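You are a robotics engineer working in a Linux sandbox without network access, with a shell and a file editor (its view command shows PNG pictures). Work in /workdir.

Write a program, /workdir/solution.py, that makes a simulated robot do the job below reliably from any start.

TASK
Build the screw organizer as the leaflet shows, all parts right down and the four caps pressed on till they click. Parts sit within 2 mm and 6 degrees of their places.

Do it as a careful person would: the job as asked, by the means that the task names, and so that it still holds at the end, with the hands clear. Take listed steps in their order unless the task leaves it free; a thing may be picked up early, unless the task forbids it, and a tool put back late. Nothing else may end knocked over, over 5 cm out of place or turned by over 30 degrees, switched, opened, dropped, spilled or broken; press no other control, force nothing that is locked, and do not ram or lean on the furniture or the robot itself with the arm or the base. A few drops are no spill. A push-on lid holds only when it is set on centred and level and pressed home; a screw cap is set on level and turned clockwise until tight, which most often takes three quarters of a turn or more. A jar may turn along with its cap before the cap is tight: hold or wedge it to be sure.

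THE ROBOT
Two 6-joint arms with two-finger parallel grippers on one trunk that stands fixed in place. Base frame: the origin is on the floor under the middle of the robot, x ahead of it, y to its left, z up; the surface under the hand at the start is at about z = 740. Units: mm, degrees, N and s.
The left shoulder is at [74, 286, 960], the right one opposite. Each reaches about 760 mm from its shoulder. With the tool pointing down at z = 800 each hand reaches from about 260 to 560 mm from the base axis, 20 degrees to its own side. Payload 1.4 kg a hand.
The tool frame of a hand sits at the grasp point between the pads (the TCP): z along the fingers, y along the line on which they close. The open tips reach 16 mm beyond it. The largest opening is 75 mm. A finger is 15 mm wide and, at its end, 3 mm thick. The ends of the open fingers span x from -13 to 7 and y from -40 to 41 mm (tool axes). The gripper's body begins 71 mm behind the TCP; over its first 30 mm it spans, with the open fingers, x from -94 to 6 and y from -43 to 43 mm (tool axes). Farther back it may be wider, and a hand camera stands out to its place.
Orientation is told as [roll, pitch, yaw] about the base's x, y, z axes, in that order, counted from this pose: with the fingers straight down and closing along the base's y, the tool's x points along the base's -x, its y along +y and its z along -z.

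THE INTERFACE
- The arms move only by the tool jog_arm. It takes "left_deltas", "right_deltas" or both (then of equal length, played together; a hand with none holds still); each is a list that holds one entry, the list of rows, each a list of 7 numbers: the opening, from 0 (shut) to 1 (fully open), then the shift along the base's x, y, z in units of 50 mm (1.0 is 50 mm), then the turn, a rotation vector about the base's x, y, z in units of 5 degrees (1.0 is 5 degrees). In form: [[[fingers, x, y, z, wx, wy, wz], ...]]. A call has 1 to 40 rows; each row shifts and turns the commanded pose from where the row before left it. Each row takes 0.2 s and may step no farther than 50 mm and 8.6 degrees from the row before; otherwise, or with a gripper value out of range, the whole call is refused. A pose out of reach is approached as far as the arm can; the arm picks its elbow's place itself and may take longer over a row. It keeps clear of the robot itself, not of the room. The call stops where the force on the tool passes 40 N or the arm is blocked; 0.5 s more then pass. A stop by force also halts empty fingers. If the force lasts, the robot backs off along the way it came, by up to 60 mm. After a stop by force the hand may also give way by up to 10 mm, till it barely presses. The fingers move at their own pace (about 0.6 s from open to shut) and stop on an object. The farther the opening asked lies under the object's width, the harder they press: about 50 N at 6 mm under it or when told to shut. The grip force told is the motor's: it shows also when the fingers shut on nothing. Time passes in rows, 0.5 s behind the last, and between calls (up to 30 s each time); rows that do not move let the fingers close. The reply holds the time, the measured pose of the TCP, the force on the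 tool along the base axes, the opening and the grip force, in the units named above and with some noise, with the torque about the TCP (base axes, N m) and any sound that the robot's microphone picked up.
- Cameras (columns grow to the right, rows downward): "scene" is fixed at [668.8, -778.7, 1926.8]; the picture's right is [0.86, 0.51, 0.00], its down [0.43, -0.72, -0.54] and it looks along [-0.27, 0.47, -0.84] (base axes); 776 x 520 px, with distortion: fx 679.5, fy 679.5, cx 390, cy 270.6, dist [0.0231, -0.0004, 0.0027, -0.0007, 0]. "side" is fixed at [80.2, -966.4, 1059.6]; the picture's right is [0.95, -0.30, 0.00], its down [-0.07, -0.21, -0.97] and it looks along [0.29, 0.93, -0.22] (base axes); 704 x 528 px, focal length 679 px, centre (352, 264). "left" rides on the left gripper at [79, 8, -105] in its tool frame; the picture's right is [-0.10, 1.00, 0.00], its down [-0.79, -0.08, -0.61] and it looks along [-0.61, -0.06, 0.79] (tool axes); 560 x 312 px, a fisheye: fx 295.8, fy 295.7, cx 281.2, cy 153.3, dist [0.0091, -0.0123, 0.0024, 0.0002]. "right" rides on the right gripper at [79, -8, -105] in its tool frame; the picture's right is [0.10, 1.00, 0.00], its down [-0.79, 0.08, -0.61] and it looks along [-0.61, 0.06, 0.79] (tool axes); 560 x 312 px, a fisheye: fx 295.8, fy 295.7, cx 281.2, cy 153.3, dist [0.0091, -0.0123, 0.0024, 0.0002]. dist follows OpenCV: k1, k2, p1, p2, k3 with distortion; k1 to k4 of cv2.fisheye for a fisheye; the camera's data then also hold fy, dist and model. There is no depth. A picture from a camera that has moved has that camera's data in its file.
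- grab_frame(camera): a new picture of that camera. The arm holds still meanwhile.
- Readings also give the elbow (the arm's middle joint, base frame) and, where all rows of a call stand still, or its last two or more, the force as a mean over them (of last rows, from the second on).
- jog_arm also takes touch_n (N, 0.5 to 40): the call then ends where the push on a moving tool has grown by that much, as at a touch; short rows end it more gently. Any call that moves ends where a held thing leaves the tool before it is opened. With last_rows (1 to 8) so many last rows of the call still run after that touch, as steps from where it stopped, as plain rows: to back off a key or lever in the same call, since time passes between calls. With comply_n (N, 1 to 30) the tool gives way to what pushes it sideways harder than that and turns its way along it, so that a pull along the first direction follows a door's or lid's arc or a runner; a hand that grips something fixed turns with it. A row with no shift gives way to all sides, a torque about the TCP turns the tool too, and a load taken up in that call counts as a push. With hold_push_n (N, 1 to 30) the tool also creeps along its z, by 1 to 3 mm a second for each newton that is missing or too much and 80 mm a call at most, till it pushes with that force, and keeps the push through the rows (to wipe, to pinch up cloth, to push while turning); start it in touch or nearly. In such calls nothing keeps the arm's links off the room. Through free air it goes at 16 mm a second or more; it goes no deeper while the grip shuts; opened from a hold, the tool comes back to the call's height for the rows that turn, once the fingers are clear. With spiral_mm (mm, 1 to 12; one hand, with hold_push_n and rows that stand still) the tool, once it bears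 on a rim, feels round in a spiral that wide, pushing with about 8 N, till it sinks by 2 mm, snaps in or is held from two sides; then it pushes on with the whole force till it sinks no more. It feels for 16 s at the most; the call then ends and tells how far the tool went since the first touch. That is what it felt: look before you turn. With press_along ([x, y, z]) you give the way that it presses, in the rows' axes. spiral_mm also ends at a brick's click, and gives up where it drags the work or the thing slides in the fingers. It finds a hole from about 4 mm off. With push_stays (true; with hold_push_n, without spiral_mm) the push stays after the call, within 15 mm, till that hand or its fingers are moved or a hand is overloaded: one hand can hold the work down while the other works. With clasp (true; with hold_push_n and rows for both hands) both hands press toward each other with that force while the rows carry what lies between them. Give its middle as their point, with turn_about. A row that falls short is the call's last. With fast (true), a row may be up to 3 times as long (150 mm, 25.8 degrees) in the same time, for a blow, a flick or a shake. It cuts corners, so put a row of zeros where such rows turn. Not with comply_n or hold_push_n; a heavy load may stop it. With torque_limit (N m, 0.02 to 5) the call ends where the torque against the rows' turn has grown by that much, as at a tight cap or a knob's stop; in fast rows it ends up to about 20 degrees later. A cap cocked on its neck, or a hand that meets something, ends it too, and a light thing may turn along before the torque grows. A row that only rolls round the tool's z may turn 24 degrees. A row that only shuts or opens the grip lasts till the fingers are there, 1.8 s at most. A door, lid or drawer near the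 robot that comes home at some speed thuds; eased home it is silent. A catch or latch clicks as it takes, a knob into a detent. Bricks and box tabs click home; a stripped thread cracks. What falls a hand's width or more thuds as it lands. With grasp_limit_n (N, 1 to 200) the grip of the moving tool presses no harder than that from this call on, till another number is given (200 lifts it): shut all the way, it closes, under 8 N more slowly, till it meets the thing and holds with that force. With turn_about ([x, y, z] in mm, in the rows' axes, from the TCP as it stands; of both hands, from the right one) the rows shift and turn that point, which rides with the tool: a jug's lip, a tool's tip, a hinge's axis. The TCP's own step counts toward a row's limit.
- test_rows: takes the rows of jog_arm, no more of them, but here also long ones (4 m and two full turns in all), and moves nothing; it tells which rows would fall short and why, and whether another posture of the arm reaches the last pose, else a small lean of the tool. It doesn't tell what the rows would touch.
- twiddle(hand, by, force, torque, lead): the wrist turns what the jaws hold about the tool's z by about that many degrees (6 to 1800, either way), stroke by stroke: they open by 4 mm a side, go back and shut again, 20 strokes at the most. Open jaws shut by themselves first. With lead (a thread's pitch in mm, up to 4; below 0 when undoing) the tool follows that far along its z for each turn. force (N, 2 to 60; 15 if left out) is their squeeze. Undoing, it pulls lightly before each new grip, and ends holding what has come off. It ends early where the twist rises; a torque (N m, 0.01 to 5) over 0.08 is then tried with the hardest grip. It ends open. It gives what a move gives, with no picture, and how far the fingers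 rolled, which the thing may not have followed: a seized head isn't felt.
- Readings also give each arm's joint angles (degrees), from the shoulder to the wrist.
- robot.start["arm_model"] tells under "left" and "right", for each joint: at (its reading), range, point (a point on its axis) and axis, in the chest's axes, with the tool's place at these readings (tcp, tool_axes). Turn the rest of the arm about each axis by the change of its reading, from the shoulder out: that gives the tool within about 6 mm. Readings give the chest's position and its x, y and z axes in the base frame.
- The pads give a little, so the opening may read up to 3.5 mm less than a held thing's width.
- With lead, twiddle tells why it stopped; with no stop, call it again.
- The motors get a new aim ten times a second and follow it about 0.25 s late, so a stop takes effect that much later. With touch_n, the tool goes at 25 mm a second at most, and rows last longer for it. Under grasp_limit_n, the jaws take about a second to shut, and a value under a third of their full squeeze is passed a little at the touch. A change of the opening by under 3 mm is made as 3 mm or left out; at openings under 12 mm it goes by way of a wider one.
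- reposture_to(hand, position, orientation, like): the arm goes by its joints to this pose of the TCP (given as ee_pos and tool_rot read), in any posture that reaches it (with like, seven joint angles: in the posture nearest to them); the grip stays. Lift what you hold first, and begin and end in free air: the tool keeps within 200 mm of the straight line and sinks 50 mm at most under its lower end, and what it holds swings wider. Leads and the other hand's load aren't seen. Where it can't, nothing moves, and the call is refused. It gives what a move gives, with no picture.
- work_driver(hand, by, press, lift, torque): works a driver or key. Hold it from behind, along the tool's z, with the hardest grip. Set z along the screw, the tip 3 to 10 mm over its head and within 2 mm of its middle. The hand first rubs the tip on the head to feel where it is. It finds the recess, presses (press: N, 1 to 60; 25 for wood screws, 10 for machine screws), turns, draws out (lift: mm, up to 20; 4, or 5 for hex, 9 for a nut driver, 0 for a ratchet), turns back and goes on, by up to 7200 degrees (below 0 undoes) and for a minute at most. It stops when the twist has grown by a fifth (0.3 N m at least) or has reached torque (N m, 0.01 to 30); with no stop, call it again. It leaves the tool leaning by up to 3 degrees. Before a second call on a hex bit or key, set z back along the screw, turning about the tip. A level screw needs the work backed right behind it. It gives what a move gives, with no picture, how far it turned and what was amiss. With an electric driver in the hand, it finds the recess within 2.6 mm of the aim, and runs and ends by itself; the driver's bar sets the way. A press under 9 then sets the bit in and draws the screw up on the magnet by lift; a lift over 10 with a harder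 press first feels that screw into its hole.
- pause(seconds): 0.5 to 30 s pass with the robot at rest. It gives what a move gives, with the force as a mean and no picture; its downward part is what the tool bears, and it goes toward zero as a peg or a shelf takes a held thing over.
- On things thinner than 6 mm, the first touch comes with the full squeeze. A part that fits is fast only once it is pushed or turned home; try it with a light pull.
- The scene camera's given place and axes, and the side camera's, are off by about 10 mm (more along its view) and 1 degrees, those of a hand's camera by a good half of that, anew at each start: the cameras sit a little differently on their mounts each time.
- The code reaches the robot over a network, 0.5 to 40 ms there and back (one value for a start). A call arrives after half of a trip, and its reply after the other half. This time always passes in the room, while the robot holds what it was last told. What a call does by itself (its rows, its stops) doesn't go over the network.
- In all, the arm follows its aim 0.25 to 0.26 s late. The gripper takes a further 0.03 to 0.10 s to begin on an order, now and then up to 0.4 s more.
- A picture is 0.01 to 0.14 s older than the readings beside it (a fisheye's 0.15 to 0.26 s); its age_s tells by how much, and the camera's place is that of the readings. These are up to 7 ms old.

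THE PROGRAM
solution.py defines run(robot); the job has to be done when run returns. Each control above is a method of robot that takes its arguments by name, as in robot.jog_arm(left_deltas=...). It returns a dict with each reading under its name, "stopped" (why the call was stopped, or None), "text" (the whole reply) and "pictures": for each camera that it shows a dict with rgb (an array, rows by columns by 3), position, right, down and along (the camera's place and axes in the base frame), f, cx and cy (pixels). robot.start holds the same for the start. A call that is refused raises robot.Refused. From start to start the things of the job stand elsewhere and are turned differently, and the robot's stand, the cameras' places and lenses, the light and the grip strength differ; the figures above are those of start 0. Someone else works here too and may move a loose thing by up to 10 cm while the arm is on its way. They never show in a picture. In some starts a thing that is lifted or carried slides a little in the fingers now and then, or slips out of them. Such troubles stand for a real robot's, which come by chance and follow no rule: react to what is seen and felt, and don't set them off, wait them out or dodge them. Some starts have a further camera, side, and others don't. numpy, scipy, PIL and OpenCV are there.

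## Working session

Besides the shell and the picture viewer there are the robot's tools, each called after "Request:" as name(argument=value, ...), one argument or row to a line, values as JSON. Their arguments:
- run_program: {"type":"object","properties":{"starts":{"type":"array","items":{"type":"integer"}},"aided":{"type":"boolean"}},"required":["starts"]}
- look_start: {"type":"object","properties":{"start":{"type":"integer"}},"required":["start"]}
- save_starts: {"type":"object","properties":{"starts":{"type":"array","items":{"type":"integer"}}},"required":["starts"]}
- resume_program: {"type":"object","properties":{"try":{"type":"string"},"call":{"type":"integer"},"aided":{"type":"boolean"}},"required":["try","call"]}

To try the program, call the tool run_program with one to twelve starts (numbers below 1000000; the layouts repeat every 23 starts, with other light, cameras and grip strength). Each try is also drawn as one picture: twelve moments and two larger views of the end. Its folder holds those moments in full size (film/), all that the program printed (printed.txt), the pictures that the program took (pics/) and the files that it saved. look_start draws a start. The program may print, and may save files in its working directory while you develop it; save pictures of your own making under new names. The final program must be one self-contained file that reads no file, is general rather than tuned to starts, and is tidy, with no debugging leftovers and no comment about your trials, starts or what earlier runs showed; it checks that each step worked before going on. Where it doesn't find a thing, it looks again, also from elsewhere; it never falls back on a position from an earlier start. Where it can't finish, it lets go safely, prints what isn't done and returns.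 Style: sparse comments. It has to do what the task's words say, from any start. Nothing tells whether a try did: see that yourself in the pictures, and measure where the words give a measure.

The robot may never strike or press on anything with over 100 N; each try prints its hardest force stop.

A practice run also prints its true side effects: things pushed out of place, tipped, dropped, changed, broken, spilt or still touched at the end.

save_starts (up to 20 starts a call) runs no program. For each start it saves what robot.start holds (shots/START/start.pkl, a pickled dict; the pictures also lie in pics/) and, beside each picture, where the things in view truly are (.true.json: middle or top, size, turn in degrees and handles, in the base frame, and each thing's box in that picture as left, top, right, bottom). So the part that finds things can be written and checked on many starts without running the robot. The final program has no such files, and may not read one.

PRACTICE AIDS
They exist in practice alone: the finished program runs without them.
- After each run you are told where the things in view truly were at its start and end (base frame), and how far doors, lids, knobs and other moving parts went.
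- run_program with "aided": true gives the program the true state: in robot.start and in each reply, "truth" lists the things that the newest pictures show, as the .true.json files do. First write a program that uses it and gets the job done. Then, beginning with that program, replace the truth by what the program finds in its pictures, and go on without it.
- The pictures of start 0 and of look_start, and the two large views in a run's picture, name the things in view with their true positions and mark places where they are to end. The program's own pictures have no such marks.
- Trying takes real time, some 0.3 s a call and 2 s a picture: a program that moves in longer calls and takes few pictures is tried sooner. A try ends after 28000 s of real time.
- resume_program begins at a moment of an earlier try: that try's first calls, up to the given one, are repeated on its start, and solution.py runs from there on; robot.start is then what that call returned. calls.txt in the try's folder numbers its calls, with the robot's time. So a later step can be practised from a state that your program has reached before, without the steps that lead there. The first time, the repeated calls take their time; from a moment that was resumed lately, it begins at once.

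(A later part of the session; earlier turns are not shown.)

```bash
cd /workdir && ls && wc -l src/*.py
```

```text
build.py
crops.py
dev
dev.txt
dev0.py
ds.py
ds014.pkl
ds015.pkl
ds017.pkl
e1.py
e10.py
e11.py
e12.py
e13.py
e14.py
e15.py
e16.py
e17.py
e18.py
e19.py
e2.py
e3.py
e4.py
e5.py
e6.py
e7.py
e8.py
e9.py
edit.py
env.py
exp1.py
exp1fits.pkl
fits.pkl
jj.py
kitpar.py
lint.py
mem.txt
mounts.pkl
old
par.pkl
pics
pics.py
rec.py
rp.py
runs
seg.py
shots
solution.py
src
st.py
start0
strip.py
summ.py
t1.py
t10.py
t11.py
t12.py
t13.py
t14.py
t15.py
t16.py
t17.py
t18.py
t2.py
t20.py
t21.py
t22.py
t23.py
t24.py
t25.py
t26.py
t27.py
t28.py
t29.py
t3.py
t30.py
t31.py
t32.py
t33.py
t34.py
t35.py
t36.py
t37.py
t38.py
t39.py
t4.py
t40.py
t41.py
t41_0.txt
t41_1.txt
t41_2.txt
t41_3.txt
t41_a.txt
t41_b.txt
t41a.txt
t41b.txt
t42.py
t43.py
t44.py
t45.py
t46.py
t47.py
t48.py
t49.py
t5.py
t50.py
t51.py
t52.py
t53.py
t54.py
t55.py
t56.py
t57.py
t58.py
t59.py
t6.py
t60.py
t61.py
t62.py
t63.py
t64.py
t65.py
t66.py
t7.py
t70.py
t71.py
t72.py
t73.npy
t73.py
t74.py
t75.npy
t75.py
t76.py
t8.py
t80.py
t81.py
t82.py
t83.py
t84.py
t85.py
t85.txt
t86.py
t87.py
t88.py
t89.py
t9.py
t90.py
t91.py
t92.py
t93.py
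t94.py
t95.py
t96.py
t97.py
t97a.txt
t_rect.py
tools.py
v
   266 src/a_geom.py
   179 src/b_models.py
   333 src/c_vision.py
   405 src/d_arm.py
   191 src/e_scene.py
   173 src/f_find.py
   210 src/g_room.py
   312 src/h_plan.py
   113 src/j_look.py
   180 src/k_handle.py
   249 src/m_insert.py
   234 src/p_main.py
  2845 total
```

```bash
cd /workdir && cat src/m_insert.py
```

```text
# ---------------------------------------------------------------- setting a part in

HOVER, DIP, WALL_SLOPE, WALL_OUT = 4, 5, 11, 1.8


class Insertion:
    """Sets the part that an arm holds into a site, watched by its own camera and the other hand's."""

    def __init__(self, handler, planner, arm, site):
        self.handler, self.scene, self.mover, self.arm, self.site = handler, handler.scene, handler.mover, arm, site
        self.part, self.kind = arm.part, arm.part.kind
        reach = planner.place(arm, self.kind, site, self.mover.room(), inv(squared(arm.grip, arm.planned))[None], np.array([arm.width]))
        arm.grip, arm.planned = arm.grip @ inv(reach.twins[0]), arm.planned @ inv(reach.twins[0])
        arm.take(arm.read)
        self.release, self.lean = reach.stances[0]
        keys = move(site, self.kind.keys)
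        self.mates = [p for key in keys for p in self.scene.parts
                      if p.kind is self.kind.mate and p.site is not None and norm(p.site[:2, 3] - key[:2]) < 40]
        self.near = self.mates or [p for p in self.scene.parts if p.kind is self.kind is LONG_DIVIDER and p.home and on_base(site)]
        self.rims, self.sloped = self.kind.rims_at(site), self.kind in WALLS and on_base(site)
        self.first = norm(move(self.scene.kit, keys) - arm.chain.root).argmin()
        self.cameras, self.grip, self.entered = [arm], arm.grip, np.zeros(len(keys), bool)

    def goal(self, height):
        """The part's pose at a height over the site, in line with its mates.

        Those that it has entered it draws upright; a wall draws them outward, to pass the dividers' ends.
        """
        T = shift(Z, height) @ self.site
        if self.mates:
            keys, limit = move(T, self.kind.keys), np.where(self.entered, self.kind.mate.play.max(), 4)[:, None]
            off = np.array([move(mate.T @ inv(mate.site), key) for mate, key in zip(self.mates, keys)]) - keys
            outward = WALL_OUT * unit(self.site[:3, 3] * [1, 1, 0]) * (self.sloped and height > EARLY)
            wanted = keys + np.clip(off, -limit, limit) + np.outer(self.entered, outward)
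            swing = np.cross(unit(keys[-1] - keys[0]), unit(wanted[-1] - wanted[0]))
            T = nudge(T, np.r_[(wanted - keys).mean(0) * [1, 1, 0], swing * Z])
        return leaned(self.kind, T, self.lean)

    def crossing(self, rim):
        """The pose at a rim and which keys pass it. A wall goes in by one corner and leans on that post for room."""
        T, keys = self.goal(self.rims[rim]), self.kind.keys
        if not self.sloped:
            return T, np.ones(len(keys), bool)
        k, side = (self.first + rim) % 2, np.sign(keys[self.first, 0])
        slope = turn(Y, side * WALL_SLOPE / norm(keys[1] - keys[0]) / DEG)
        return T @ shift(X, side * (-2, 1)[rim]) @ pose(keys[k]) @ slope @ pose(-keys[k]), np.arange(2) == k

    def tool_for(self, T):
        return T @ inv(self.arm.grip)

    def drift(self):
        """How the keys move for a radian of the shoulder."""
        arm = self.arm
        return slopes(lambda q: move(arm.model.tool(q) @ arm.grip, self.kind.keys).mean(1), arm.q)[:, 1]

    def hover(self, rim, aside):
        """The tool pose from which the shoulder alone dips the keys through a rim, and the errors against it."""
        arm, keys, way = self.arm, self.kind.keys, self.drift()
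        T, passing = self.crossing(rim)
        q = arm.model.solve(self.tool_for(pose(self.site[:3, :2] @ aside) @ T))
        tool = arm.model.tool(q + SHOULDER_JOINT * HOVER / way[2])
        allowed = 0.5 * self.kind.play * np.where(passing, 1, 2.5)[:, None]

        def errors(tools):
            off = move(tools @ arm.grip, keys) - move(tool @ arm.grip, keys)
            level = (off - off[..., 2:] * way / way[2]) @ self.site[:3, :2] / allowed
            return np.concatenate([level.reshape(off.shape[:-2] + (-1,)), off[..., 2] / 2,
                                   gap(tools, tool)[..., 3:] / (1.5 * DEG)], -1)

        return tool, errors

    def offset(self, rim):
        """Where the keys that pass a rim are against it, in the site's axes."""
        T, passing = self.crossing(rim)
        return (move(self.part.T, self.kind.keys) - move(T, self.kind.keys))[passing].mean(0) @ self.site[:3, :3]

    def height(self):
        return (self.kind.foot(self.part.T) - self.kind.foot(self.site))[2, 3]

    def bundle(self, views):
        arm, mates = self.arm, self.near
        tool = views[0].T @ inv(arm.model.mount())
        self.part.T = tool @ arm.grip
        return Bundle([self.part] + mates, [tool[:3, 3]] + [m.kind.foot(m.site)[:3, 3] for m in mates],
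                      [tool @ squared(arm.grip, arm.planned)] + [m.site for m in mates],
                      [spread((0.8, 0.6, 0.8), (0.8, 1, 0.8), tool)] + [m.kind.slack(m.site) for m in mates],
                      views, self.scene.bodies(self.part, *mates))

    def doubt(self, views, rim):
        """How loosely some views would fix the keys against their places, measured by the play."""
        bundle, total = self.bundle(views), []
        cov = bundle.foresee()
        for k, key in enumerate(move(self.part.T, self.kind.keys)):
            K = bundle.change(0, key) - (bundle.change(1 + k, key) if self.mates else 0)
            K = self.site[:3, :3].T @ K[:3] / np.r_[self.kind.play, 1][:, None]
            total.append(np.trace(K @ cov @ K.T))
        return np.sqrt(np.average(total, weights=0.15 + self.crossing(rim)[1]))

    def post_watcher(self, rim):
        """Brings the other hand's camera to where it adds most to what the own one sees."""
        arm, other, (T, passing) = self.arm, self.arm.other, self.crossing(rim)
        keys = move(T, self.kind.keys)[passing]
        spot, nearest = keys.mean(0), 140 + norm(keys - keys.mean(0)).max()
        poses = [shift(Z, HOVER) @ T] + [self.goal(h) for h in (self.release or -self.kind.press, self.release, self.rims[0] + 40)]
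        q = np.vstack([arm.model.rough(self.tool_for(np.array(poses)), LEAST_BEND), arm.q])

        def aim(hand, camera, bodies):
            L = lever(spot, camera[:3, 3])
            hand.lens.T, hand.lens.cov = camera, L @ spread(0.15, 0.1) @ L.T
            hand.lens.blockers = bodies
            return hand.lens

        def cost(q, cameras):
            to = cameras[:, :3, 3] - spot
            return norm(to) / 130 + (unit(to) @ unit(own.eye - spot)) ** 2 + 1.5 * RANDOM.random(len(q))

        own, other.asked = aim(arm, arm.model.tool(q[0]) @ arm.model.mount(), arm.bodies(q[0])), 0
        busy = self.mover.cloud(arm, q)
        bands = [(3, 25), (25, 60)] if self.kind is CAP else [(12, 40), (40, 75)]
        postures, cameras = map(np.concatenate, zip(*(
            self.mover.vantages(other, spot, (nearest, 420), band, cost, 20, busy) for band in bands)))
        doubts = np.array([self.doubt([own, aim(other, camera, arm.bodies(q[0]) + other.bodies(posture))], rim)
                           for posture, camera in zip(postures, cameras)])
        note('  watcher', np.sort(doubts)[::10], len(doubts), 'own', self.doubt([own], rim).round(2))
        arm.take(arm.read)
        if any(self.mover.try_go(other, postures[k]) for k in np.argsort(doubts)[:6]):
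            self.cameras = [arm, other]
        elif len(self.cameras) == 1:
            self.cameras = [arm, *self.scene.mounts]

    def measure(self, afresh=False):
        """Finds the part in the hand and its mates in new pictures; afresh, it may have slid."""
        arm, views = self.arm, self.scene.shoot(*self.cameras)
        if not any(view.placed and view.fisheye for view in views):
            raise Trouble('the kit is not where it was')
        for again, share in ((afresh, 0.45), (True, 0.33)):
            if again:
                self.handler.regrip(arm, views, 1.5, 2.5)
            found, sought = self.bundle(views).fit()
            note('   bundle', found / (sought + 5), gap(inv(arm.tool) @ self.part.T @ inv(arm.planned), np.eye(4)) / np.repeat([1, DEG], 3),
                 *[gap(m.T, m.site) / np.repeat([1, DEG], 3) for m in self.near])
            if found[0] > share * (sought[0] + 5):
                arm.grip = inv(arm.tool) @ self.part.T
                break
        else:
            arm.take(arm.read)
            self.give_up('is not seen in the hand')
        if (found < 0.35 * sought - 10).any():
            self.give_up('has a neighbour out of place')
        if norm(move(arm.grip, self.kind.keys) - move(self.grip, self.kind.keys)).max() > 12:
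            raise Trouble(f'the {self.kind.name} has slid in the hand')

    def line_up(self, rim, aside):
        for look in range(6):
            tool, errors = self.hover(rim, aside)
            note('  lineup', errors(self.arm.tool))
            if look and abs(errors(self.arm.tool)).max() < 0.9 + 0.35 * look:
                return
            far = apart(tool, self.arm.tool)[0] > 4
            if far:
                self.arm.line(tool, 25)
            if not self.arm.trim(errors, 2 if far else 5) and not far:
                return
            self.measure()
        if abs(errors(self.arm.tool)).max() > 7:
            self.give_up('is held up')

    def pass_rim(self, rim):
        """Dips the keys through a rim. Each miss tells where the gap is not, and so where to try next."""
        arm, play = self.arm, self.kind.play
        gaps, odds, aside = RANDOM.standard_t(3, (400, 2)) * 0.4, np.ones(400), np.zeros(2)
        for attempt in range(6):
            self.line_up(rim, aside)
            for deeper in (0, 3):
                arm.dip(-(self.offset(rim)[2] + DIP + deeper) / self.drift()[2], False)
                felt = -self.offset(rim)[2]
                self.measure()
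                note(' DIP', self.kind.name, rim, attempt, 'felt %.1f seen %.1f' % (felt, -self.offset(rim)[2]), self.offset(rim), aside)
                if self.offset(rim)[2] < (-1.4 if self.sloped and rim and deeper else -2.2):
                    self.entered |= self.crossing(rim)[1]
                    return
            odds *= np.where((abs(gaps - self.offset(rim)[:2]) < 0.8 * play).all(1), 0.3, 1)
            likely = (abs(gaps[:, None] - gaps) < 0.6 * play).all(2) @ odds
            aside = gaps[likely.argmax()]
            arm.dip((HOVER - self.offset(rim)[2]) / self.drift()[2], True)
            if attempt == 2:
                self.post_watcher(rim)
                self.measure(True)
        self.give_up('does not go in')

    def give_up(self, reason):
        self.arm.misses += 1
        for part in self.near:
            part.home = False
        raise Trouble(f'the {self.kind.name} {reason}')

    def lower(self, height):
        self.arm.line(self.tool_for(self.goal(height)), 25, False)

    def seat(self):
        """Lowers the part and presses it home, unless the hand has no room to go that far."""
        arm = self.arm
        if self.sloped:
            for _ in range(3):
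                aside = gap(self.goal(self.height()), self.part.T) * [1, 1, 0, 0, 0, 1]
                arm.line(self.tool_for(nudge(shift(Z, 0.5) @ self.part.T, aside)), 25, False)
                self.lower(EARLY)
                self.measure()
                note(' LOWER seen %.1f' % self.height())
                if self.height() < EARLY + 4:
                    break
            else:
                self.give_up('jams between the posts')
        if self.release:
            return
        self.lower(-1.5)
        if self.kind is CAP and self.mates:
            self.handler.bear_down(arm, self.part.T[:3, 3], (6, 13, 19, 24, 28))
            return
        for force in (4, 9, 15):
            if self.height() > 3:
                self.lower(-1.5)
            arm.press(-force * Z, arm.tool[:3, 3])
            felt, f = self.height(), arm.force
            self.measure()
            note(' PRESS', force, 'felt %.1f seen %.1f' % (felt, self.height()), f, False)
            if self.height() < 0.8:
                break
        arm.rest(3)
        if self.height() > 8:
            self.give_up('jams on its way down')

    def run(self):
        arm, part = self.arm, self.part
        part.clicks_before = self.scene.clicks
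        self.mover.come(arm, self.tool_for(self.crossing(0)[0]), Z, 12)
        for rim in range(len(self.rims)):
            if not rim or self.sloped:
                self.post_watcher(rim)
                self.measure(True)
            self.pass_rim(rim)
        with contextlib.suppress(Stopped):
            self.seat()
        part.site = self.site
        self.handler.open(arm)
        self.mover.leave(arm, upward(arm.tool))
        return self.scene.shoot(*self.cameras)
```

```bash
cd /workdir && cat src/p_main.py && cat seg.py summ.py
```

```text
# ---------------------------------------------------------------- the job

PATIENCE = 10


class Builder:
    def __init__(self, robot):
        self.scene = Scene(robot)
        self.mover = Mover(self.scene)
        self.looker, self.planner = Looker(self.scene, self.mover), Planner(self.scene, self.mover)
        self.handler = Handler(self.scene, self.mover)
        self.part = self.site = None
        self.done_before = self.hauls = 0

    def open_sites(self, kind):
        return [site for site in kind.sites if not any(part.site is site for part in self.scene.parts)]

    def carry(self, part, site):
        """Takes a part to a site, through as many hands as it needs. Gives pictures of it as it was let go."""
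        for _ in range(7):
            holds, T = self.planner.holds(part, site)
            if not part.held:
                self.handler.pick(holds[0], part, T)
            elif len(holds) > 1:
                self.handler.hand_over(*holds[:2], self.planner.meetings(part.kind, *holds[:2], 6, 40000))
            else:
                return Insertion(self.handler, self.planner, holds[0].arm, site).run()
        raise Trouble(f'the {part.kind.name} does not come to lie right in the hand')

    def locate(self, part, views=()):
        """Finds a part that was let go in or over its site. Gives how high its keys stand."""
        kind, site, others, views = part.kind, part.site, self.scene.bodies(part), list(views)
        rise = max(part.T[2, 3] - site[2, 3], 0)
        middle = shift(Z, -rise / 2) @ part.T
        for look in range(4):
            if look or not views:
                views = views[-2:] + (self.looker.close_up(part, views) or self.scene.shoot(*self.scene.mounts))
            home = refit(part.solid, site, kind.foot(site), kind.slack(site), views, others)
            free = refit(part.solid, middle, middle, spread((0.8, 0.8, 1 + rise / 2), 2), views, others, 2)
            fit = free if free.score > home.score + 0.06 * home.count else home
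            note(' LOCATE', 'home', gap(home.T, site) / np.repeat([1, DEG], 3), 'q %.2f n %d s %.0f' % (home.quality, home.count, home.score),
                 'free', gap(free.T, site) / np.repeat([1, DEG], 3), 'q %.2f n %d s %.0f' % (free.quality, free.count, free.score))
            if fit.quality > (0.52 if fit is home else 0.66) and fit.count > 50:
                break
        if kind is POST:
            rival = max((refit(part.solid, T, T, spread(0.7, 1), views, others) for T in look_alikes(kind, fit.T)), key=lambda fit: fit.score)
            note(' RIVAL', apart(rival.T, fit.T), rival.score - fit.score, fit.count)
            fit = rival if rival.score > fit.score + 12 + 0.06 * fit.count else fit
        off = move(fit.T, kind.keys) - move(site, kind.keys)
        if fit.quality > 0.4:
            part.T = fit.T
        part.certain = fit.quality > 0.4 and norm(off[:, :2]).max() < 6 and fit.T[2, 2] > 0.96
        if not part.certain:
            part.site = None
            raise Trouble(f'the {kind.name} is not in its place')
        return off[:, 2]

    def finish(self, part, views=()):
        """Checks a part that was let go in its site, and pushes it down until it is home."""
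        snaps = part.kind is CAP
        for force in {CAP: (22, 28, 32, None), LONG_DIVIDER: (None,)}.get(part.kind, (5, 10, 18, None)):
            if snaps and self.scene.clicks > part.clicks_before:
                note(' FINAL', '[0]')
                part.T, part.home = part.site, True
                return
            rises = self.locate(part, views)
            if rises.max() < (1.5 if force is None else -np.inf if snaps else 1):
                note(' FINAL', gap(part.T, part.site) / np.repeat([1, DEG], 3))
                part.home = True
                return
            if force:
                along = np.clip((rises - rises.mean()) @ part.kind.keys[:, 0] / 8, -40, 40) * bool(part.kind.stock)
                spot = move(part.T, np.array([along, 0, part.solid.high[2]]))
                views = self.handler.push(*self.planner.poke(part, spot, rises.mean()), rises.mean(), force)
        part.site = None
        raise Trouble(f'the {part.kind.name} does not go down')

    def stride(self, goal):
        """The grip and the pull that walk the mat toward lying so far ahead of its first place, if it needs one."""
        left = goal - move(self.scene.slid, np.outer(span(HOLDER_Y), Y))[:, 0]
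        k = abs(left).argmax()
        mm = np.clip(left[k], -STRIDE, STRIDE)
        grip = abs(mm) > 8 and self.planner.haul_grip(SIGNS[k], mm)
        return grip and (*grip, mm)

    def haul(self, stride):
        self.hauls += 1
        for part in self.scene.loose:
            part.certain &= part.kind is not CAP or apart(part.T, np.array(CAP.stores))[0].min() < 8
        self.handler.haul(*stride)
        self.take_stock()

    def put_mat_back(self):
        """Pushes the mat toward its first place if it has gone far from there."""
        ends = np.outer(span(RACK_Y), Y)
        for _ in range(4):
            self.scene.follow_kit()
            stride = norm(move(self.scene.slid, ends) - ends).max() > SLID_LIMIT and self.stride(0)
            if not stride:
                return
            self.handler.haul(*stride)

    def next_job(self):
        """The part to work on and where it is to go, or None when all are home."""
        scene = self.scene
        unchecked = [part for part in scene.parts if part.site is not None and not part.home]
        if self.part is not None and self.part.held:
            for part in unchecked:
                part.home = self.locate(part).max() < 1.5
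            undone = scene.done < self.done_before and self.part.kind.stores
            return self.part, self.planner.free_store(self.part) if undone else self.site
        self.done_before = scene.done
        if unchecked:
            return unchecked[0], unchecked[0].site
        for kind in ORDER:
            sites = self.open_sites(kind)
            if not sites:
                continue
            far = kind is LONG_DIVIDER and len(sites) == 2 and scene.kit[0, 3] - scene.slid[0, 3] > FAR_X
            stride = far and self.hauls < 6 and self.stride(-HAUL)
            cap = kind in (POST, LONG_DIVIDER) and self.planner.stray_cap(bool(stride))
            if cap:
                return cap, self.planner.free_store(cap)
            if stride:
                self.haul(stride)
                return self.next_job()
            loose = [part for part in scene.loose if part.kind is kind]
            if not loose:
                raise Trouble(f'no {kind.name} is found')
            return self.planner.jobs(kind, loose, sites)[0]

    def step(self):
        """Deals with one more part; tells whether there was one."""
        self.scene.follow_kit()
        job = self.next_job()
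        if job is None:
            return False
        part, site = self.part, self.site = job
        views = self.carry(part, site) if part.site is None else []
        if on_base(site):
            self.finish(part, views)
        else:
            self.locate(part, views)
            part.site = None
        self.part = None
        return True

    def get_clear(self):
        """Notes what the hands have lost and raises them off the work."""
        arms = self.scene.arms
        for arm in arms:
            if arm.part is not None:
                with contextlib.suppress(Stopped):
                    arm.rest()
                if arm.opening < arm.width - GIVE:
                    arm.part.held, arm.part.T, arm.part = False, None, None
        if arms[0].part is arms[1].part is not None:
            self.handler.open(arms[0])
        for arm in sorted(arms, key=lambda arm: arm.part is not None):
            if arm.part is None:
                self.mover.separate(arm)
            else:
                arm.part.held = True
            if self.mover.spare(arm, arm.q[None], NOBODY)[0] < 0:
                self.mover.leave(arm, upward(arm.tool))

    def take_stock(self):
        """Finds out where the kit and all loose parts are."""
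        scene = self.scene
        if not scene.mounts and not scene.find_kit():
            for arm in scene.arms:
                self.mover.park(arm)
            raise Trouble('the kit is not found')
        self.get_clear()
        scene.follow_kit()
        for part in scene.loose:
            if not part.certain:
                part.views = []
                self.looker.inspect(part)
        if any(part.T is None for part in scene.parts):
            self.looker.find_missing()
        for part in scene.loose:
            self.planner.enrich(part)

    def blame(self):
        """After a step has failed: the part in work counts it, and loose ones near a hand may have been moved."""
        if self.part is not None:
            self.part.fails += 1
        for part in self.scene.loose:
            if not part.kind.stock and any(apart(arm.tool, part.T)[0] < 90 for arm in self.scene.arms):
                part.certain = False

    def build(self):
        troubles = collections.Counter()
        while max(troubles.values(), default=0) < PATIENCE:
            try:
                self.take_stock()
                while self.step():
                    pass
                return
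            except (Trouble, self.scene.robot.Refused) as trouble:
                note('TROUBLE', trouble)
                print('Trying again:', trouble)
                troubles[self.scene.done] += 1
                self.blame()

    def withdraw(self):
        """Sets down what is still held and takes both hands away."""
        for _ in range(4):
            try:
                self.get_clear()
                for arm in self.scene.arms:
                    if arm.part is not None:
                        self.handler.put_down(arm, self.planner.resting_place(arm))
                if self.scene.mounts:
                    self.put_mat_back()
                for arm in self.scene.arms:
                    self.mover.park(arm)
                return
            except (Trouble, self.scene.robot.Refused) as trouble:
                print('Withdrawing:', trouble)


def run(robot):
    builder = Builder(robot)
    builder.build()
    builder.withdraw()
    left = collections.Counter(part.kind.name for part in builder.scene.parts if not part.home)
    if left:
        print('Not in place:', ', '.join(f'{count} x {name}' for name, count in left.items()))
    else:
        print('The organizer is built.')
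import sys,re
d,a,b=sys.argv[1],int(sys.argv[2]),int(sys.argv[3]); drop=sys.argv[4].split(',') if len(sys.argv)>4 else ['trim','cam ','lineup']
on=False
for l in open('runs/%s/dev.txt'%d):
    if l.startswith('==='): on=a<=int(l.split()[4])<=b
    if on and not any(k and l.strip().startswith(k) for k in drop): print(re.sub(r' +',' ',l.rstrip()).replace('[ ','[').replace(' ]',']')[:220])
import sys,re,glob
for d in sorted(glob.glob('runs/%s*'%sys.argv[1])):
    L=open(d+'/dev.txt').read().split('\n'); print('##',d)
    steps=[]; cur=None
    for l in L:
        if l.startswith('==='): cur=[l]; steps.append(cur)
        elif cur: cur.append(l)
    for st in steps:
        h=st[0].split(); txt='\n'.join(st)
        kind=re.findall(r'^holds (\D+)[-\d.]+ (.*)',txt,re.M)
        arms=''.join(a[0] for a in re.findall(r"'(left|right)'",kind[0][1])) if kind else ''
        dips=' '.join('%s:%s'%(r,s) for r,s in re.findall(r'DIP \D+(\d) \d felt \S+ seen (\S+)',txt))
        pr=' '.join('%s>%s%s'%(f,s,'!' if c=='True' else '') for f,s,c in re.findall(r'PRESS (\d+) felt \S+ seen (\S+) \[.*\] (\w+)',txt))
        fin=' '.join(re.findall(r'FINAL \[(.*)\]',txt)); fin=' '.join('%.1f'%float(x) for x in fin.split())
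        tr='; '.join(re.findall(r'TROUBLE (.*)',txt)+re.findall(r'^\S*(?:Error|Trouble).*',txt,re.M))
        short=len(sys.argv)>2 and not tr and dips.count(':')<5 and h[1]!='end'
        if not short: print(h[2],'c'+h[4],'t%.0f'%float(h[6]),'r'+h[8],(kind[0][0].strip() if kind else ''),arms,'T%d'%txt.count('  trim'),'D',dips,'P',pr,'F',fin,tr[:150])
```

```bash
cd /workdir && python summ.py 026 short 2>&1 | cut -c1-220 | head -150
```

```text
## runs/026_start139
16 c859 t1193 r4138   T0 D  P  F  
## runs/026_start142
8 c405 t580 r2143 long wall l T19 D 0:5.1 1:0.9 1:0.4 1:0.0 1:5.0 P 4>-1.2 F 0.2 -2.1 -0.2 0.3 -0.2 -0.2 
16 c919 t1362 r4561   T0 D  P  F  
## runs/026_start144
7 c349 t645 r2244 cross divider r T67 D 0:4.6 1:-3.0 1:-2.2 1:-2.3 1:-1.3 1:4.3 P 4>-0.2 F 0.4 -0.2 -0.1 -0.2 0.2 -0.6 
8 c497 t778 r2823 long wall l T30 D 0:1.3 0:1.4 0:2.1 0:7.1 1:4.7 P 4>-1.6 F 0.4 -1.7 -0.8 -0.1 -0.6 -0.3 
9 c595 t886 r3270 long wall l T21 D 0:1.9 0:1.9 0:2.0 0:1.7 0:1.8 0:1.8 0:5.9 1:6.7 P 4>-0.9 F -0.8 -0.8 -0.1 0.2 -1.0 0.3 
16 c962 t1346 r4669   T0 D  P  F  
## runs/026_start145
4 c300 t542 r1889 long divider r T22 D 0:0.6 0:0.6 0:0.7 0:0.7 0:0.7 0:0.7 0:2.6 P 4>-0.3 F -0.1 1.1 0.2 0.0 1.1 -0.1 
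5 c427 t695 r2439 long divider r T17 D 0:0.6 0:0.7 0:0.9 0:1.1 0:1.0 0:1.1 0:0.1 0:0.0 0:0.4 0:1.2 0:0.9 0:1.9 P  F  the long divider does not go in
8 c651 t955 r3496 long wall lr T74 D 0:6.7 1:0.2 1:1.4 1:1.3 1:0.6 1:1.2 1:0.8 1:0.4 1:-0.0 1:-1.3 1:6.0 P 4>-1.2 F 0.1 2.0 -0.3 -0.2 0.1 0.1 
16 c1250 t1712 r6085   T0 D  P  F  
## runs/026_start148
5 c313 t501 r1778 long divider r T14 D 0:-0.5 0:-0.6 0:-0.5 0:-0.4 0:3.6 P 4>-0.1 F 0.3 0.2 -0.4 -0.1 1.4 0.0 
8 c473 t688 r2415 long wall lr T13 D 0:6.4 1:0.8 1:1.5 P  F  the long wall jams between the posts
6 c546 t808 r2824 long wall r T24 D 0:3.9 1:1.8 1:1.8 P  F  the long wall jams between the posts
9 c696 t1004 r3667 long wall r T29 D 0:5.8 1:-1.1 1:-2.0 1:-0.9 1:-1.6 1:-1.1 1:-1.9 1:4.4 P 4>-0.8 F -0.5 1.2 0.2 -0.1 -0.6 0.1 
16 c1136 t1605 r5456   T0 D  P  F  
## runs/026_start151
16 c794 t1057 r3720   T0 D  P  F  
## runs/026_start153
8 c503 t795 r2776 long wall l T40 D 0:1.4 0:1.5 0:1.3 0:2.4 1:0.9 1:1.4 P 4>15.4 9>14.9 15>15.5 F  the long wall jams on its way down
6 c632 t928 r3412 long wall l T0 D  P  F  the long wall has slid in the hand
8 c646 t968 r3525 long wall l T13 D  P  F  the long wall is held up
9 c760 t1122 r4002 long wall l T0 D  P  F  the left arm was stopped: stopped in row 8 (left hand): the held thing left the tool; the commanded pose is now the measured one
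16 c1107 t1592 r5243   T0 D  P  F  
## runs/026_start154
8 c452 t609 r2222 long wall l T7 D 0:6.2 P  F  the long wall has slid in the hand
16 c871 t1196 r4145   T0 D  P  F  
## runs/026_start155
16 c785 t1174 r4101   T0 D  P  F  
## runs/026_start157
16 c832 t1242 r4356   T0 D  P  F  
## runs/026_start158
4 c285 t444 r1565 long divider r T19 D 0:0.3 0:-0.1 0:0.4 0:0.4 0:0.5 0:0.2 0:0.3 0:0.0 0:3.1 P 4>-0.5 F -0.3 0.7 0.1 -0.0 -0.8 0.2 
8 c553 t791 r2698 long wall lr T75 D 0:0.5 0:0.5 0:-0.3 0:-0.7 0:0.1 0:-0.7 0:-0.0 0:0.0 0:0.1 0:0.4 0:0.2 0:0.3 P  F  the long wall does not go in
6 c755 t1005 r3506 long wall r T143 D 0:4.4 1:-3.9 1:-4.1 1:-3.7 1:-4.0 1:-2.4 1:-1.7 1:-3.5 1:-2.2 1:-3.9 1:-3.5 1:-3.5 1:-0.5 P  F  the long wall does not go in
6 c1037 t1251 r4567 long wall rl T69 D 0:6.3 1:-4.5 1:-4.1 1:-4.7 1:-4.9 1:0.4 1:0.5 1:-1.8 1:-1.5 1:-0.6 1:0.5 P  F  the long wall is held up
6 c1228 t1474 r5314   T0 D  P  F  no free way back for the left arm
6 c1232 t1485 r5341 long wall l T0 D  P  F  no free way for the left arm
8 c1242 t1512 r5408 long wall l T47 D 0:3.0 1:-3.5 1:-3.6 P  F  the long wall is held up
6 c1343 t1607 r5773   T0 D  P  F  no free way back for the left arm
6 c1348 t1619 r5806 long wall lr T18 D  P  F  the long wall has slid in the hand
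8 c1408 t1716 r6063 long wall r T38 D 0:6.3 1:0.2 1:-0.3 1:0.2 1:-0.3 1:0.3 1:-0.5 1:0.8 1:0.4 1:1.3 1:0.9 1:1.5 1:1.4 P  F  the long wall does not go in
6 c1539 t1836 r6481 long wall r T20 D 0:7.1 1:0.6 1:2.3 P  F  the long wall jams between the posts
6 c1616 t1910 r6775 long wall r T44 D 0:0.4 0:0.2 0:1.3 0:0.4 P  F  the long wall has slid in the hand
8 c1799 t2121 r7504   T0 D  P  F  
## runs/026_start160
2 c140 t289 r1194 corner post lr T4 D  P  F  the left hand has met something
2 c156 t320 r1260 corner post l T0 D  P  F  the corner post has shifted
3 c218 t462 r1648 corner post lr T0 D  P  F  the corner post is not where it was
3 c233 t502 r1721 corner post lr T5 D  P  F  the fingers did not close on the corner post
8 c559 t963 r3104 long wall lr T34 D 0:8.6 1:-0.1 1:0.2 1:6.5 P 4>15.6 F  the long wall has slid in the hand
8 c677 t1114 r3752 long wall - r T0 D  P  F  the long wall has slid in the hand
8 c685 t1132 r3793 long wall - r T13 D 0:10.4 P  F  the long wall has a neighbour out of place
6 c724 t1169 r3920 long wall r T45 D 0:4.0 1:1.2 1:1.2 P  F  the long wall is held up
16 c1275 t1896 r6086   T0 D  P  F  
```

```bash
cd /workdir && cat src/b_models.py
```

```text
# ---------------------------------------------------------------- the gripper, in its tool frame

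def finger(sign, *sections):
    """A finger with its pad at y = 0, from cross-sections (z, x from, x to, y from, y to)."""
    rings = [[(x, sign * y, z) for x in (x0, x1) for y in (y0, y1)] for z, x0, x1, y0, y1 in sections]
    return Solid(*[Piece(a + b, BLACK) for a, b in zip(rings, rings[1:])])


FULL_OPEN = 75
FINGER_SEEN = {s: finger(s, (12.7, -5.7, 7.15, -0.4, 1.85), (-14.85, -31.2, 7.95, 0.85, 6.4),
                         (-55.1, -61.7, 8.45, 2.4, 22.65), (-62, -61.7, 8.45, 2.4, 22.65)) for s in SIGNS}
FINGER = {s: finger(s, (16, -6, 6, 0, 3), (-15, -33, 8, 0, 6.5), (-40, -60, 8, 2, 17), (-53, -94, 8, 2, 22),
                    (-64, -94, 8, 2, 23)) for s in SIGNS}
PAD = np.array([p for p in grid(np.arange(-29, 7, 2), [0], np.arange(-13, 16, 2)) if FINGER[1].holds(p + 0.5 * Y)])
PALM = Solid(box((-96, 8), span(50), (-86, -64), BLACK), box((-97, -14), span(31), (-104, -86), BLACK),
             box((-75, -14), span(31), (-195, -104), BLACK), box((-14, 70), span(15), (-131, -113), BLACK),
             Piece([(x, y, z) for x, z in ((89, -97), (69, -113), (85, -134), (105, -118)) for y in span(22)], BLACK))
LINKS = (Solid(box(span(38), span(38), (-20, 295), UNKNOWN)),
         Solid(Piece([(x, y, z) for x, z in ((-92, -10), (36, -30), (-40, 270), (36, 270)) for y in span(38)], UNKNOWN)),
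         Solid(box((-95, -28), span(33), span(33), BLACK), box((-85, 34), span(36), (-105, -30), BLACK)))


def gripper(T, opening, fingers=FINGER):
    return [Body(fingers[s], T @ shift(Y, s * opening / 2)) for s in SIGNS] + [Body(PALM, T)]


def finger_points(opening):
    """Points on both fingers, for one opening or several."""
    return np.concatenate([FINGER[s].skin(6) + np.multiply.outer(s * opening / 2, Y)[..., None, :] for s in SIGNS], -2)


# ---------------------------------------------------------------- the kit

MAT_Z, BASE_Z, GROOVE_Z = 9, 27, 23
STOCK = (-87, -29, 29, 87)
CORNERS = ((-70, -100), (70, -100), (70, 100), (-70, 100))
GROOVE_X, NOTCH_Y, RACK_Y, HOLDER_Y, RACK_DEPTH = 22.5, 33.2, 310, 168, 13.8


def fixed_kit():
    def block(xs, ys, top, *cuts):
        return Body(Solid(box(xs, ys, (MAT_Z, top), PINE), *cuts))

    bodies = [Body(Solid(box(span(114.8), span(415), (0, MAT_Z), MAT))),
              block(span(87.8), span(117.8), BASE_Z,
                    *[box(span(7.45, x), span(7.45, y), (BASE_Z - 13, BASE_Z), PINE, True) for x, y in CORNERS],
                    *[box(span(3.8, s * GROOVE_X), span(96.5), (GROOVE_Z, BASE_Z), PINE, True) for s in SIGNS]),
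              block(span(103.7), span(17.8, HOLDER_Y), 22,
                    *[box(span(8.1, x), span(8.1, HOLDER_Y), (MAT_Z, 22), PINE, True) for x in STOCK]),
              block(span(103.7), span(15, -HOLDER_Y), 19,
                    *[rod(x, -HOLDER_Y, 4.5, (MAT_Z, 19), PINE, True) for x in STOCK])]
    for s in SIGNS:
        bodies += [block(span(5, s * 95), span(49.2), 16.2), block(span(39.3), span(5, s * 125), 16.2)]
        for y in (RACK_Y + s * 45, -RACK_Y + s * 54):
            bodies.append(block(span(99.8), span(6.8, y), 22.8,
                                *[box(span(4.2, x), span(6.8, y), (MAT_Z, 22.8), PINE, True) for x in STOCK]))
    return bodies


KIT = fixed_kit()


def on_base(T):
    return abs(T[0, 3]) < 90 and abs(T[1, 3]) < 120


def lowest(solid, T):
    return move(T, solid.corners)[..., 2].min(-1)


def on_table(part):
    return lowest(part.solid, part.T) < MAT_Z / 2


class Kind:
    """A kind of part; twins are the turns that leave it looking the same.

    On its way into a site it passes rims at the given heights, where its keys must be in line with its
    mates to within play (along and across).
    """

    def __init__(self, name, solid, twins, sites, pinches, stock, mate, rims, keys, play):
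        self.name, self.solid, self.twins, self.pinches, self.mate, self.rims = name, solid, twins, pinches, mate, rims
        self.material, self.press = solid.adds[0].material, 28 if name == 'cap' else 15
        self.sites = [pose(p) @ turn(Z, yaw) for p, yaw in sites]
        self.keys, self.play = np.array(keys, float), np.array(play)
        self.stock = [pose([x, y, MAT_Z - solid.low[2]]) @ turn(Z, 90) for x, y in stock]
        self.stores = self.stock or [pose([x, -HOLDER_Y, 25]) for x in STOCK] * (name == 'cap')

    def rims_at(self, site):
        return [RACK_DEPTH] if self.stock and not on_base(site) else self.rims

    def foot(self, T):
        return T @ shift(Z, self.solid.low[2])

    def slack(self, site):
        """The covariance, about its foot, of a part that rests in a site."""
        along, across = 0.6 * self.play
        swing = across / self.solid.high[0] / DEG
        return spread((along, across, 0.2), (0.6, min(swing, 0.6), swing), site)

    def graded(self, G, widths):
        """Those of some grasps that hold: tool poses in the part's frame, widths between the pads, costs for a weak hold."""
        def overlap(k):
            faces = (move(G[k], PAD + s * (widths[k, None, None] / 2 - 0.5) * Y) for s in SIGNS)
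            return 4 * np.min([self.solid.holds(face).sum(1) for face in faces], 0)

        area = np.concatenate([overlap(k) for k in batches(np.arange(len(G)), 200)])
        ok = (area >= 30) & (move(inv(G), self.solid.corners)[..., 2].min(1) > -52)
        G, widths, area = G[ok], widths[ok], area[ok]
        return G, widths, 25 / area + (33 / area) ** 4 + (norm(G[:, :2, 3]) / 70) ** 2 + 2 * (widths > 60)

    def grasps(self):
        rows = [(axis, way, anchor - back * way, np.full(3, width)) for axis, width, anchors, backs, step in self.pinches
                for way in move(turn(axis, np.arange(0, 360, step)), np.roll(axis, 1)[None])[:, 0]
                for anchor in anchors for back in backs]
        axes, ways, places, widths = np.array(rows, float).transpose(1, 0, 2)
        return self.graded(frame(axes, ways, places), widths[:, 0])


def panel(name, material, length, height, notches, sites, stock, mate, rims, play, key=None):
    a, h = length / 2, height / 2
    solid = Solid(box(span(a), span(3), span(h), material),
                  *[box(span(3.85, x), span(3), zs, material, True) for x, zs in notches])
    along = np.linspace(10 - a, a - 10, int(length / 12))
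    rim = np.vstack([grid(along, [0], (8 - h, h - 8)), grid((8 - a, a - 8), [0], (-8, 8))])
    twins = turn(Z, (0, 180)) if notches else products(turn(Z, (0, 180)), turn(X, (0, 180)))
    pinches = [(Y, 6, rim, (0, 6), 7.5)] + [(s * Z, height, grid(along[1::2], [0], [0]), (13.7, 16), 7.5) for s in SIGNS]
    return Kind(name, solid, twins, sites, pinches, stock, mate, rims, grid(span(key or a), [0], [-h]), play)


POST = Kind('corner post',
            Solid(box(span(12), span(12), (-23, 35), WALNUT), box(span(7), span(7), (-35, -23), WALNUT),
                  box((6, 12), span(3.5), (-23, 35), WALNUT, True), box(span(3.5), (6, 12), (-23, 35), WALNUT, True),
                  rod(0, 0, 4, (23, 35), WALNUT, True)),
            turn(Z, [0]), [((x, y, BASE_Z + 23), 90 * k) for k, (x, y) in enumerate(CORNERS)],
            [(axis, 24, grid([0], [0], heights), backs, 7.5) for axis in (X, Y, -X, -Y)
             for heights, backs in (((29, 20, 8, -4, -15), (0, 7)), ((32, -19), (12,)))]
            + [(s * Z, 70, [np.zeros(3)], (6, 10, 14), 2.5) for s in SIGNS], [], None, [12],
            grid(span(7), span(7), [-35]), (0.5, 0.5))
LONG_DIVIDER = panel('long divider', CHERRY, 191, 56, [(s * NOTCH_Y, (1.5, 28)) for s in SIGNS],
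                     [((s * GROOVE_X, 0, GROOVE_Z + 28), 90) for s in SIGNS], [(x, -RACK_Y) for x in STOCK[2:]],
                     None, [4], (1, 0.8))
CROSS_DIVIDER = panel('cross divider', CHERRY, 131, 52, [(s * GROOVE_X, (-26, 1)) for s in SIGNS],
                      [((0, s * NOTCH_Y, BASE_Z + 26), 0) for s in SIGNS], [(x, -RACK_Y) for x in STOCK[:2]],
                      LONG_DIVIDER, [52, 25.5], (0.85, 0.85), GROOVE_X)
LONG_WALL = panel('long wall', PINE, 187, 57, [], [((s * 70, 0, BASE_Z + 28.5), 90) for s in SIGNS],
                  [(x, RACK_Y) for x in STOCK[2:]], POST, [58, 58], (2, 0.5))
SHORT_WALL = panel('short wall', PINE, 127, 57, [], [((0, s * 100, BASE_Z + 28.5), 0) for s in SIGNS],
                   [(x, RACK_Y) for x in STOCK[:2]], POST, [58, 58], (2, 0.5))
CAP = Kind('cap', Solid(rod(0, 0, (14.9, 14.9, 10, 3), (-6, 5, 6.7, 8), WALNUT),
                        rod(0, 0, (2.6, 3.8, 3.8), (-14, -12.6, -6), PINE)),
           turn(Z, np.arange(0, 360, 15)), [((x, y, BASE_Z + 58 + 6), 0) for x, y in CORNERS],
           [(s * Y, 30, [np.zeros(3)], (5, 8, 11, 14), 7.5) for s in SIGNS], [], POST, [8], [(0, 0, -14)], (0.7, 0.7))
CAP_TIPPED = 34
WALLS = (LONG_WALL, SHORT_WALL)
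ORDER = (POST, LONG_DIVIDER, CROSS_DIVIDER, *WALLS, CAP)


class Part(Body):
    """One loose part. T is None while it is not known where it is.

    site is the place that it was let go in, and home tells that it was found right down in it.
    clicks_before counts the clicks that had been heard when it was brought there.
    """

    def __init__(self, kind, T=None):
        super().__init__(kind.solid, T)
        self.kind, self.site, self.fails, self.clicks_before = kind, None, 0, 0
        self.held = self.home = False
        self.views, self.certain, self.quality = [], T is not None, 0

    def settle(self, fit, views):
        """Takes the pose found in some pictures."""
        self.T, self.views, self.quality = fit.T, seeing(views, self.kind, fit.T), fit.quality
        self.certain = fit.quality > (0.55 if self.kind.stock else 0.68) and fit.lead > 22 and len(self.views) > 1
```

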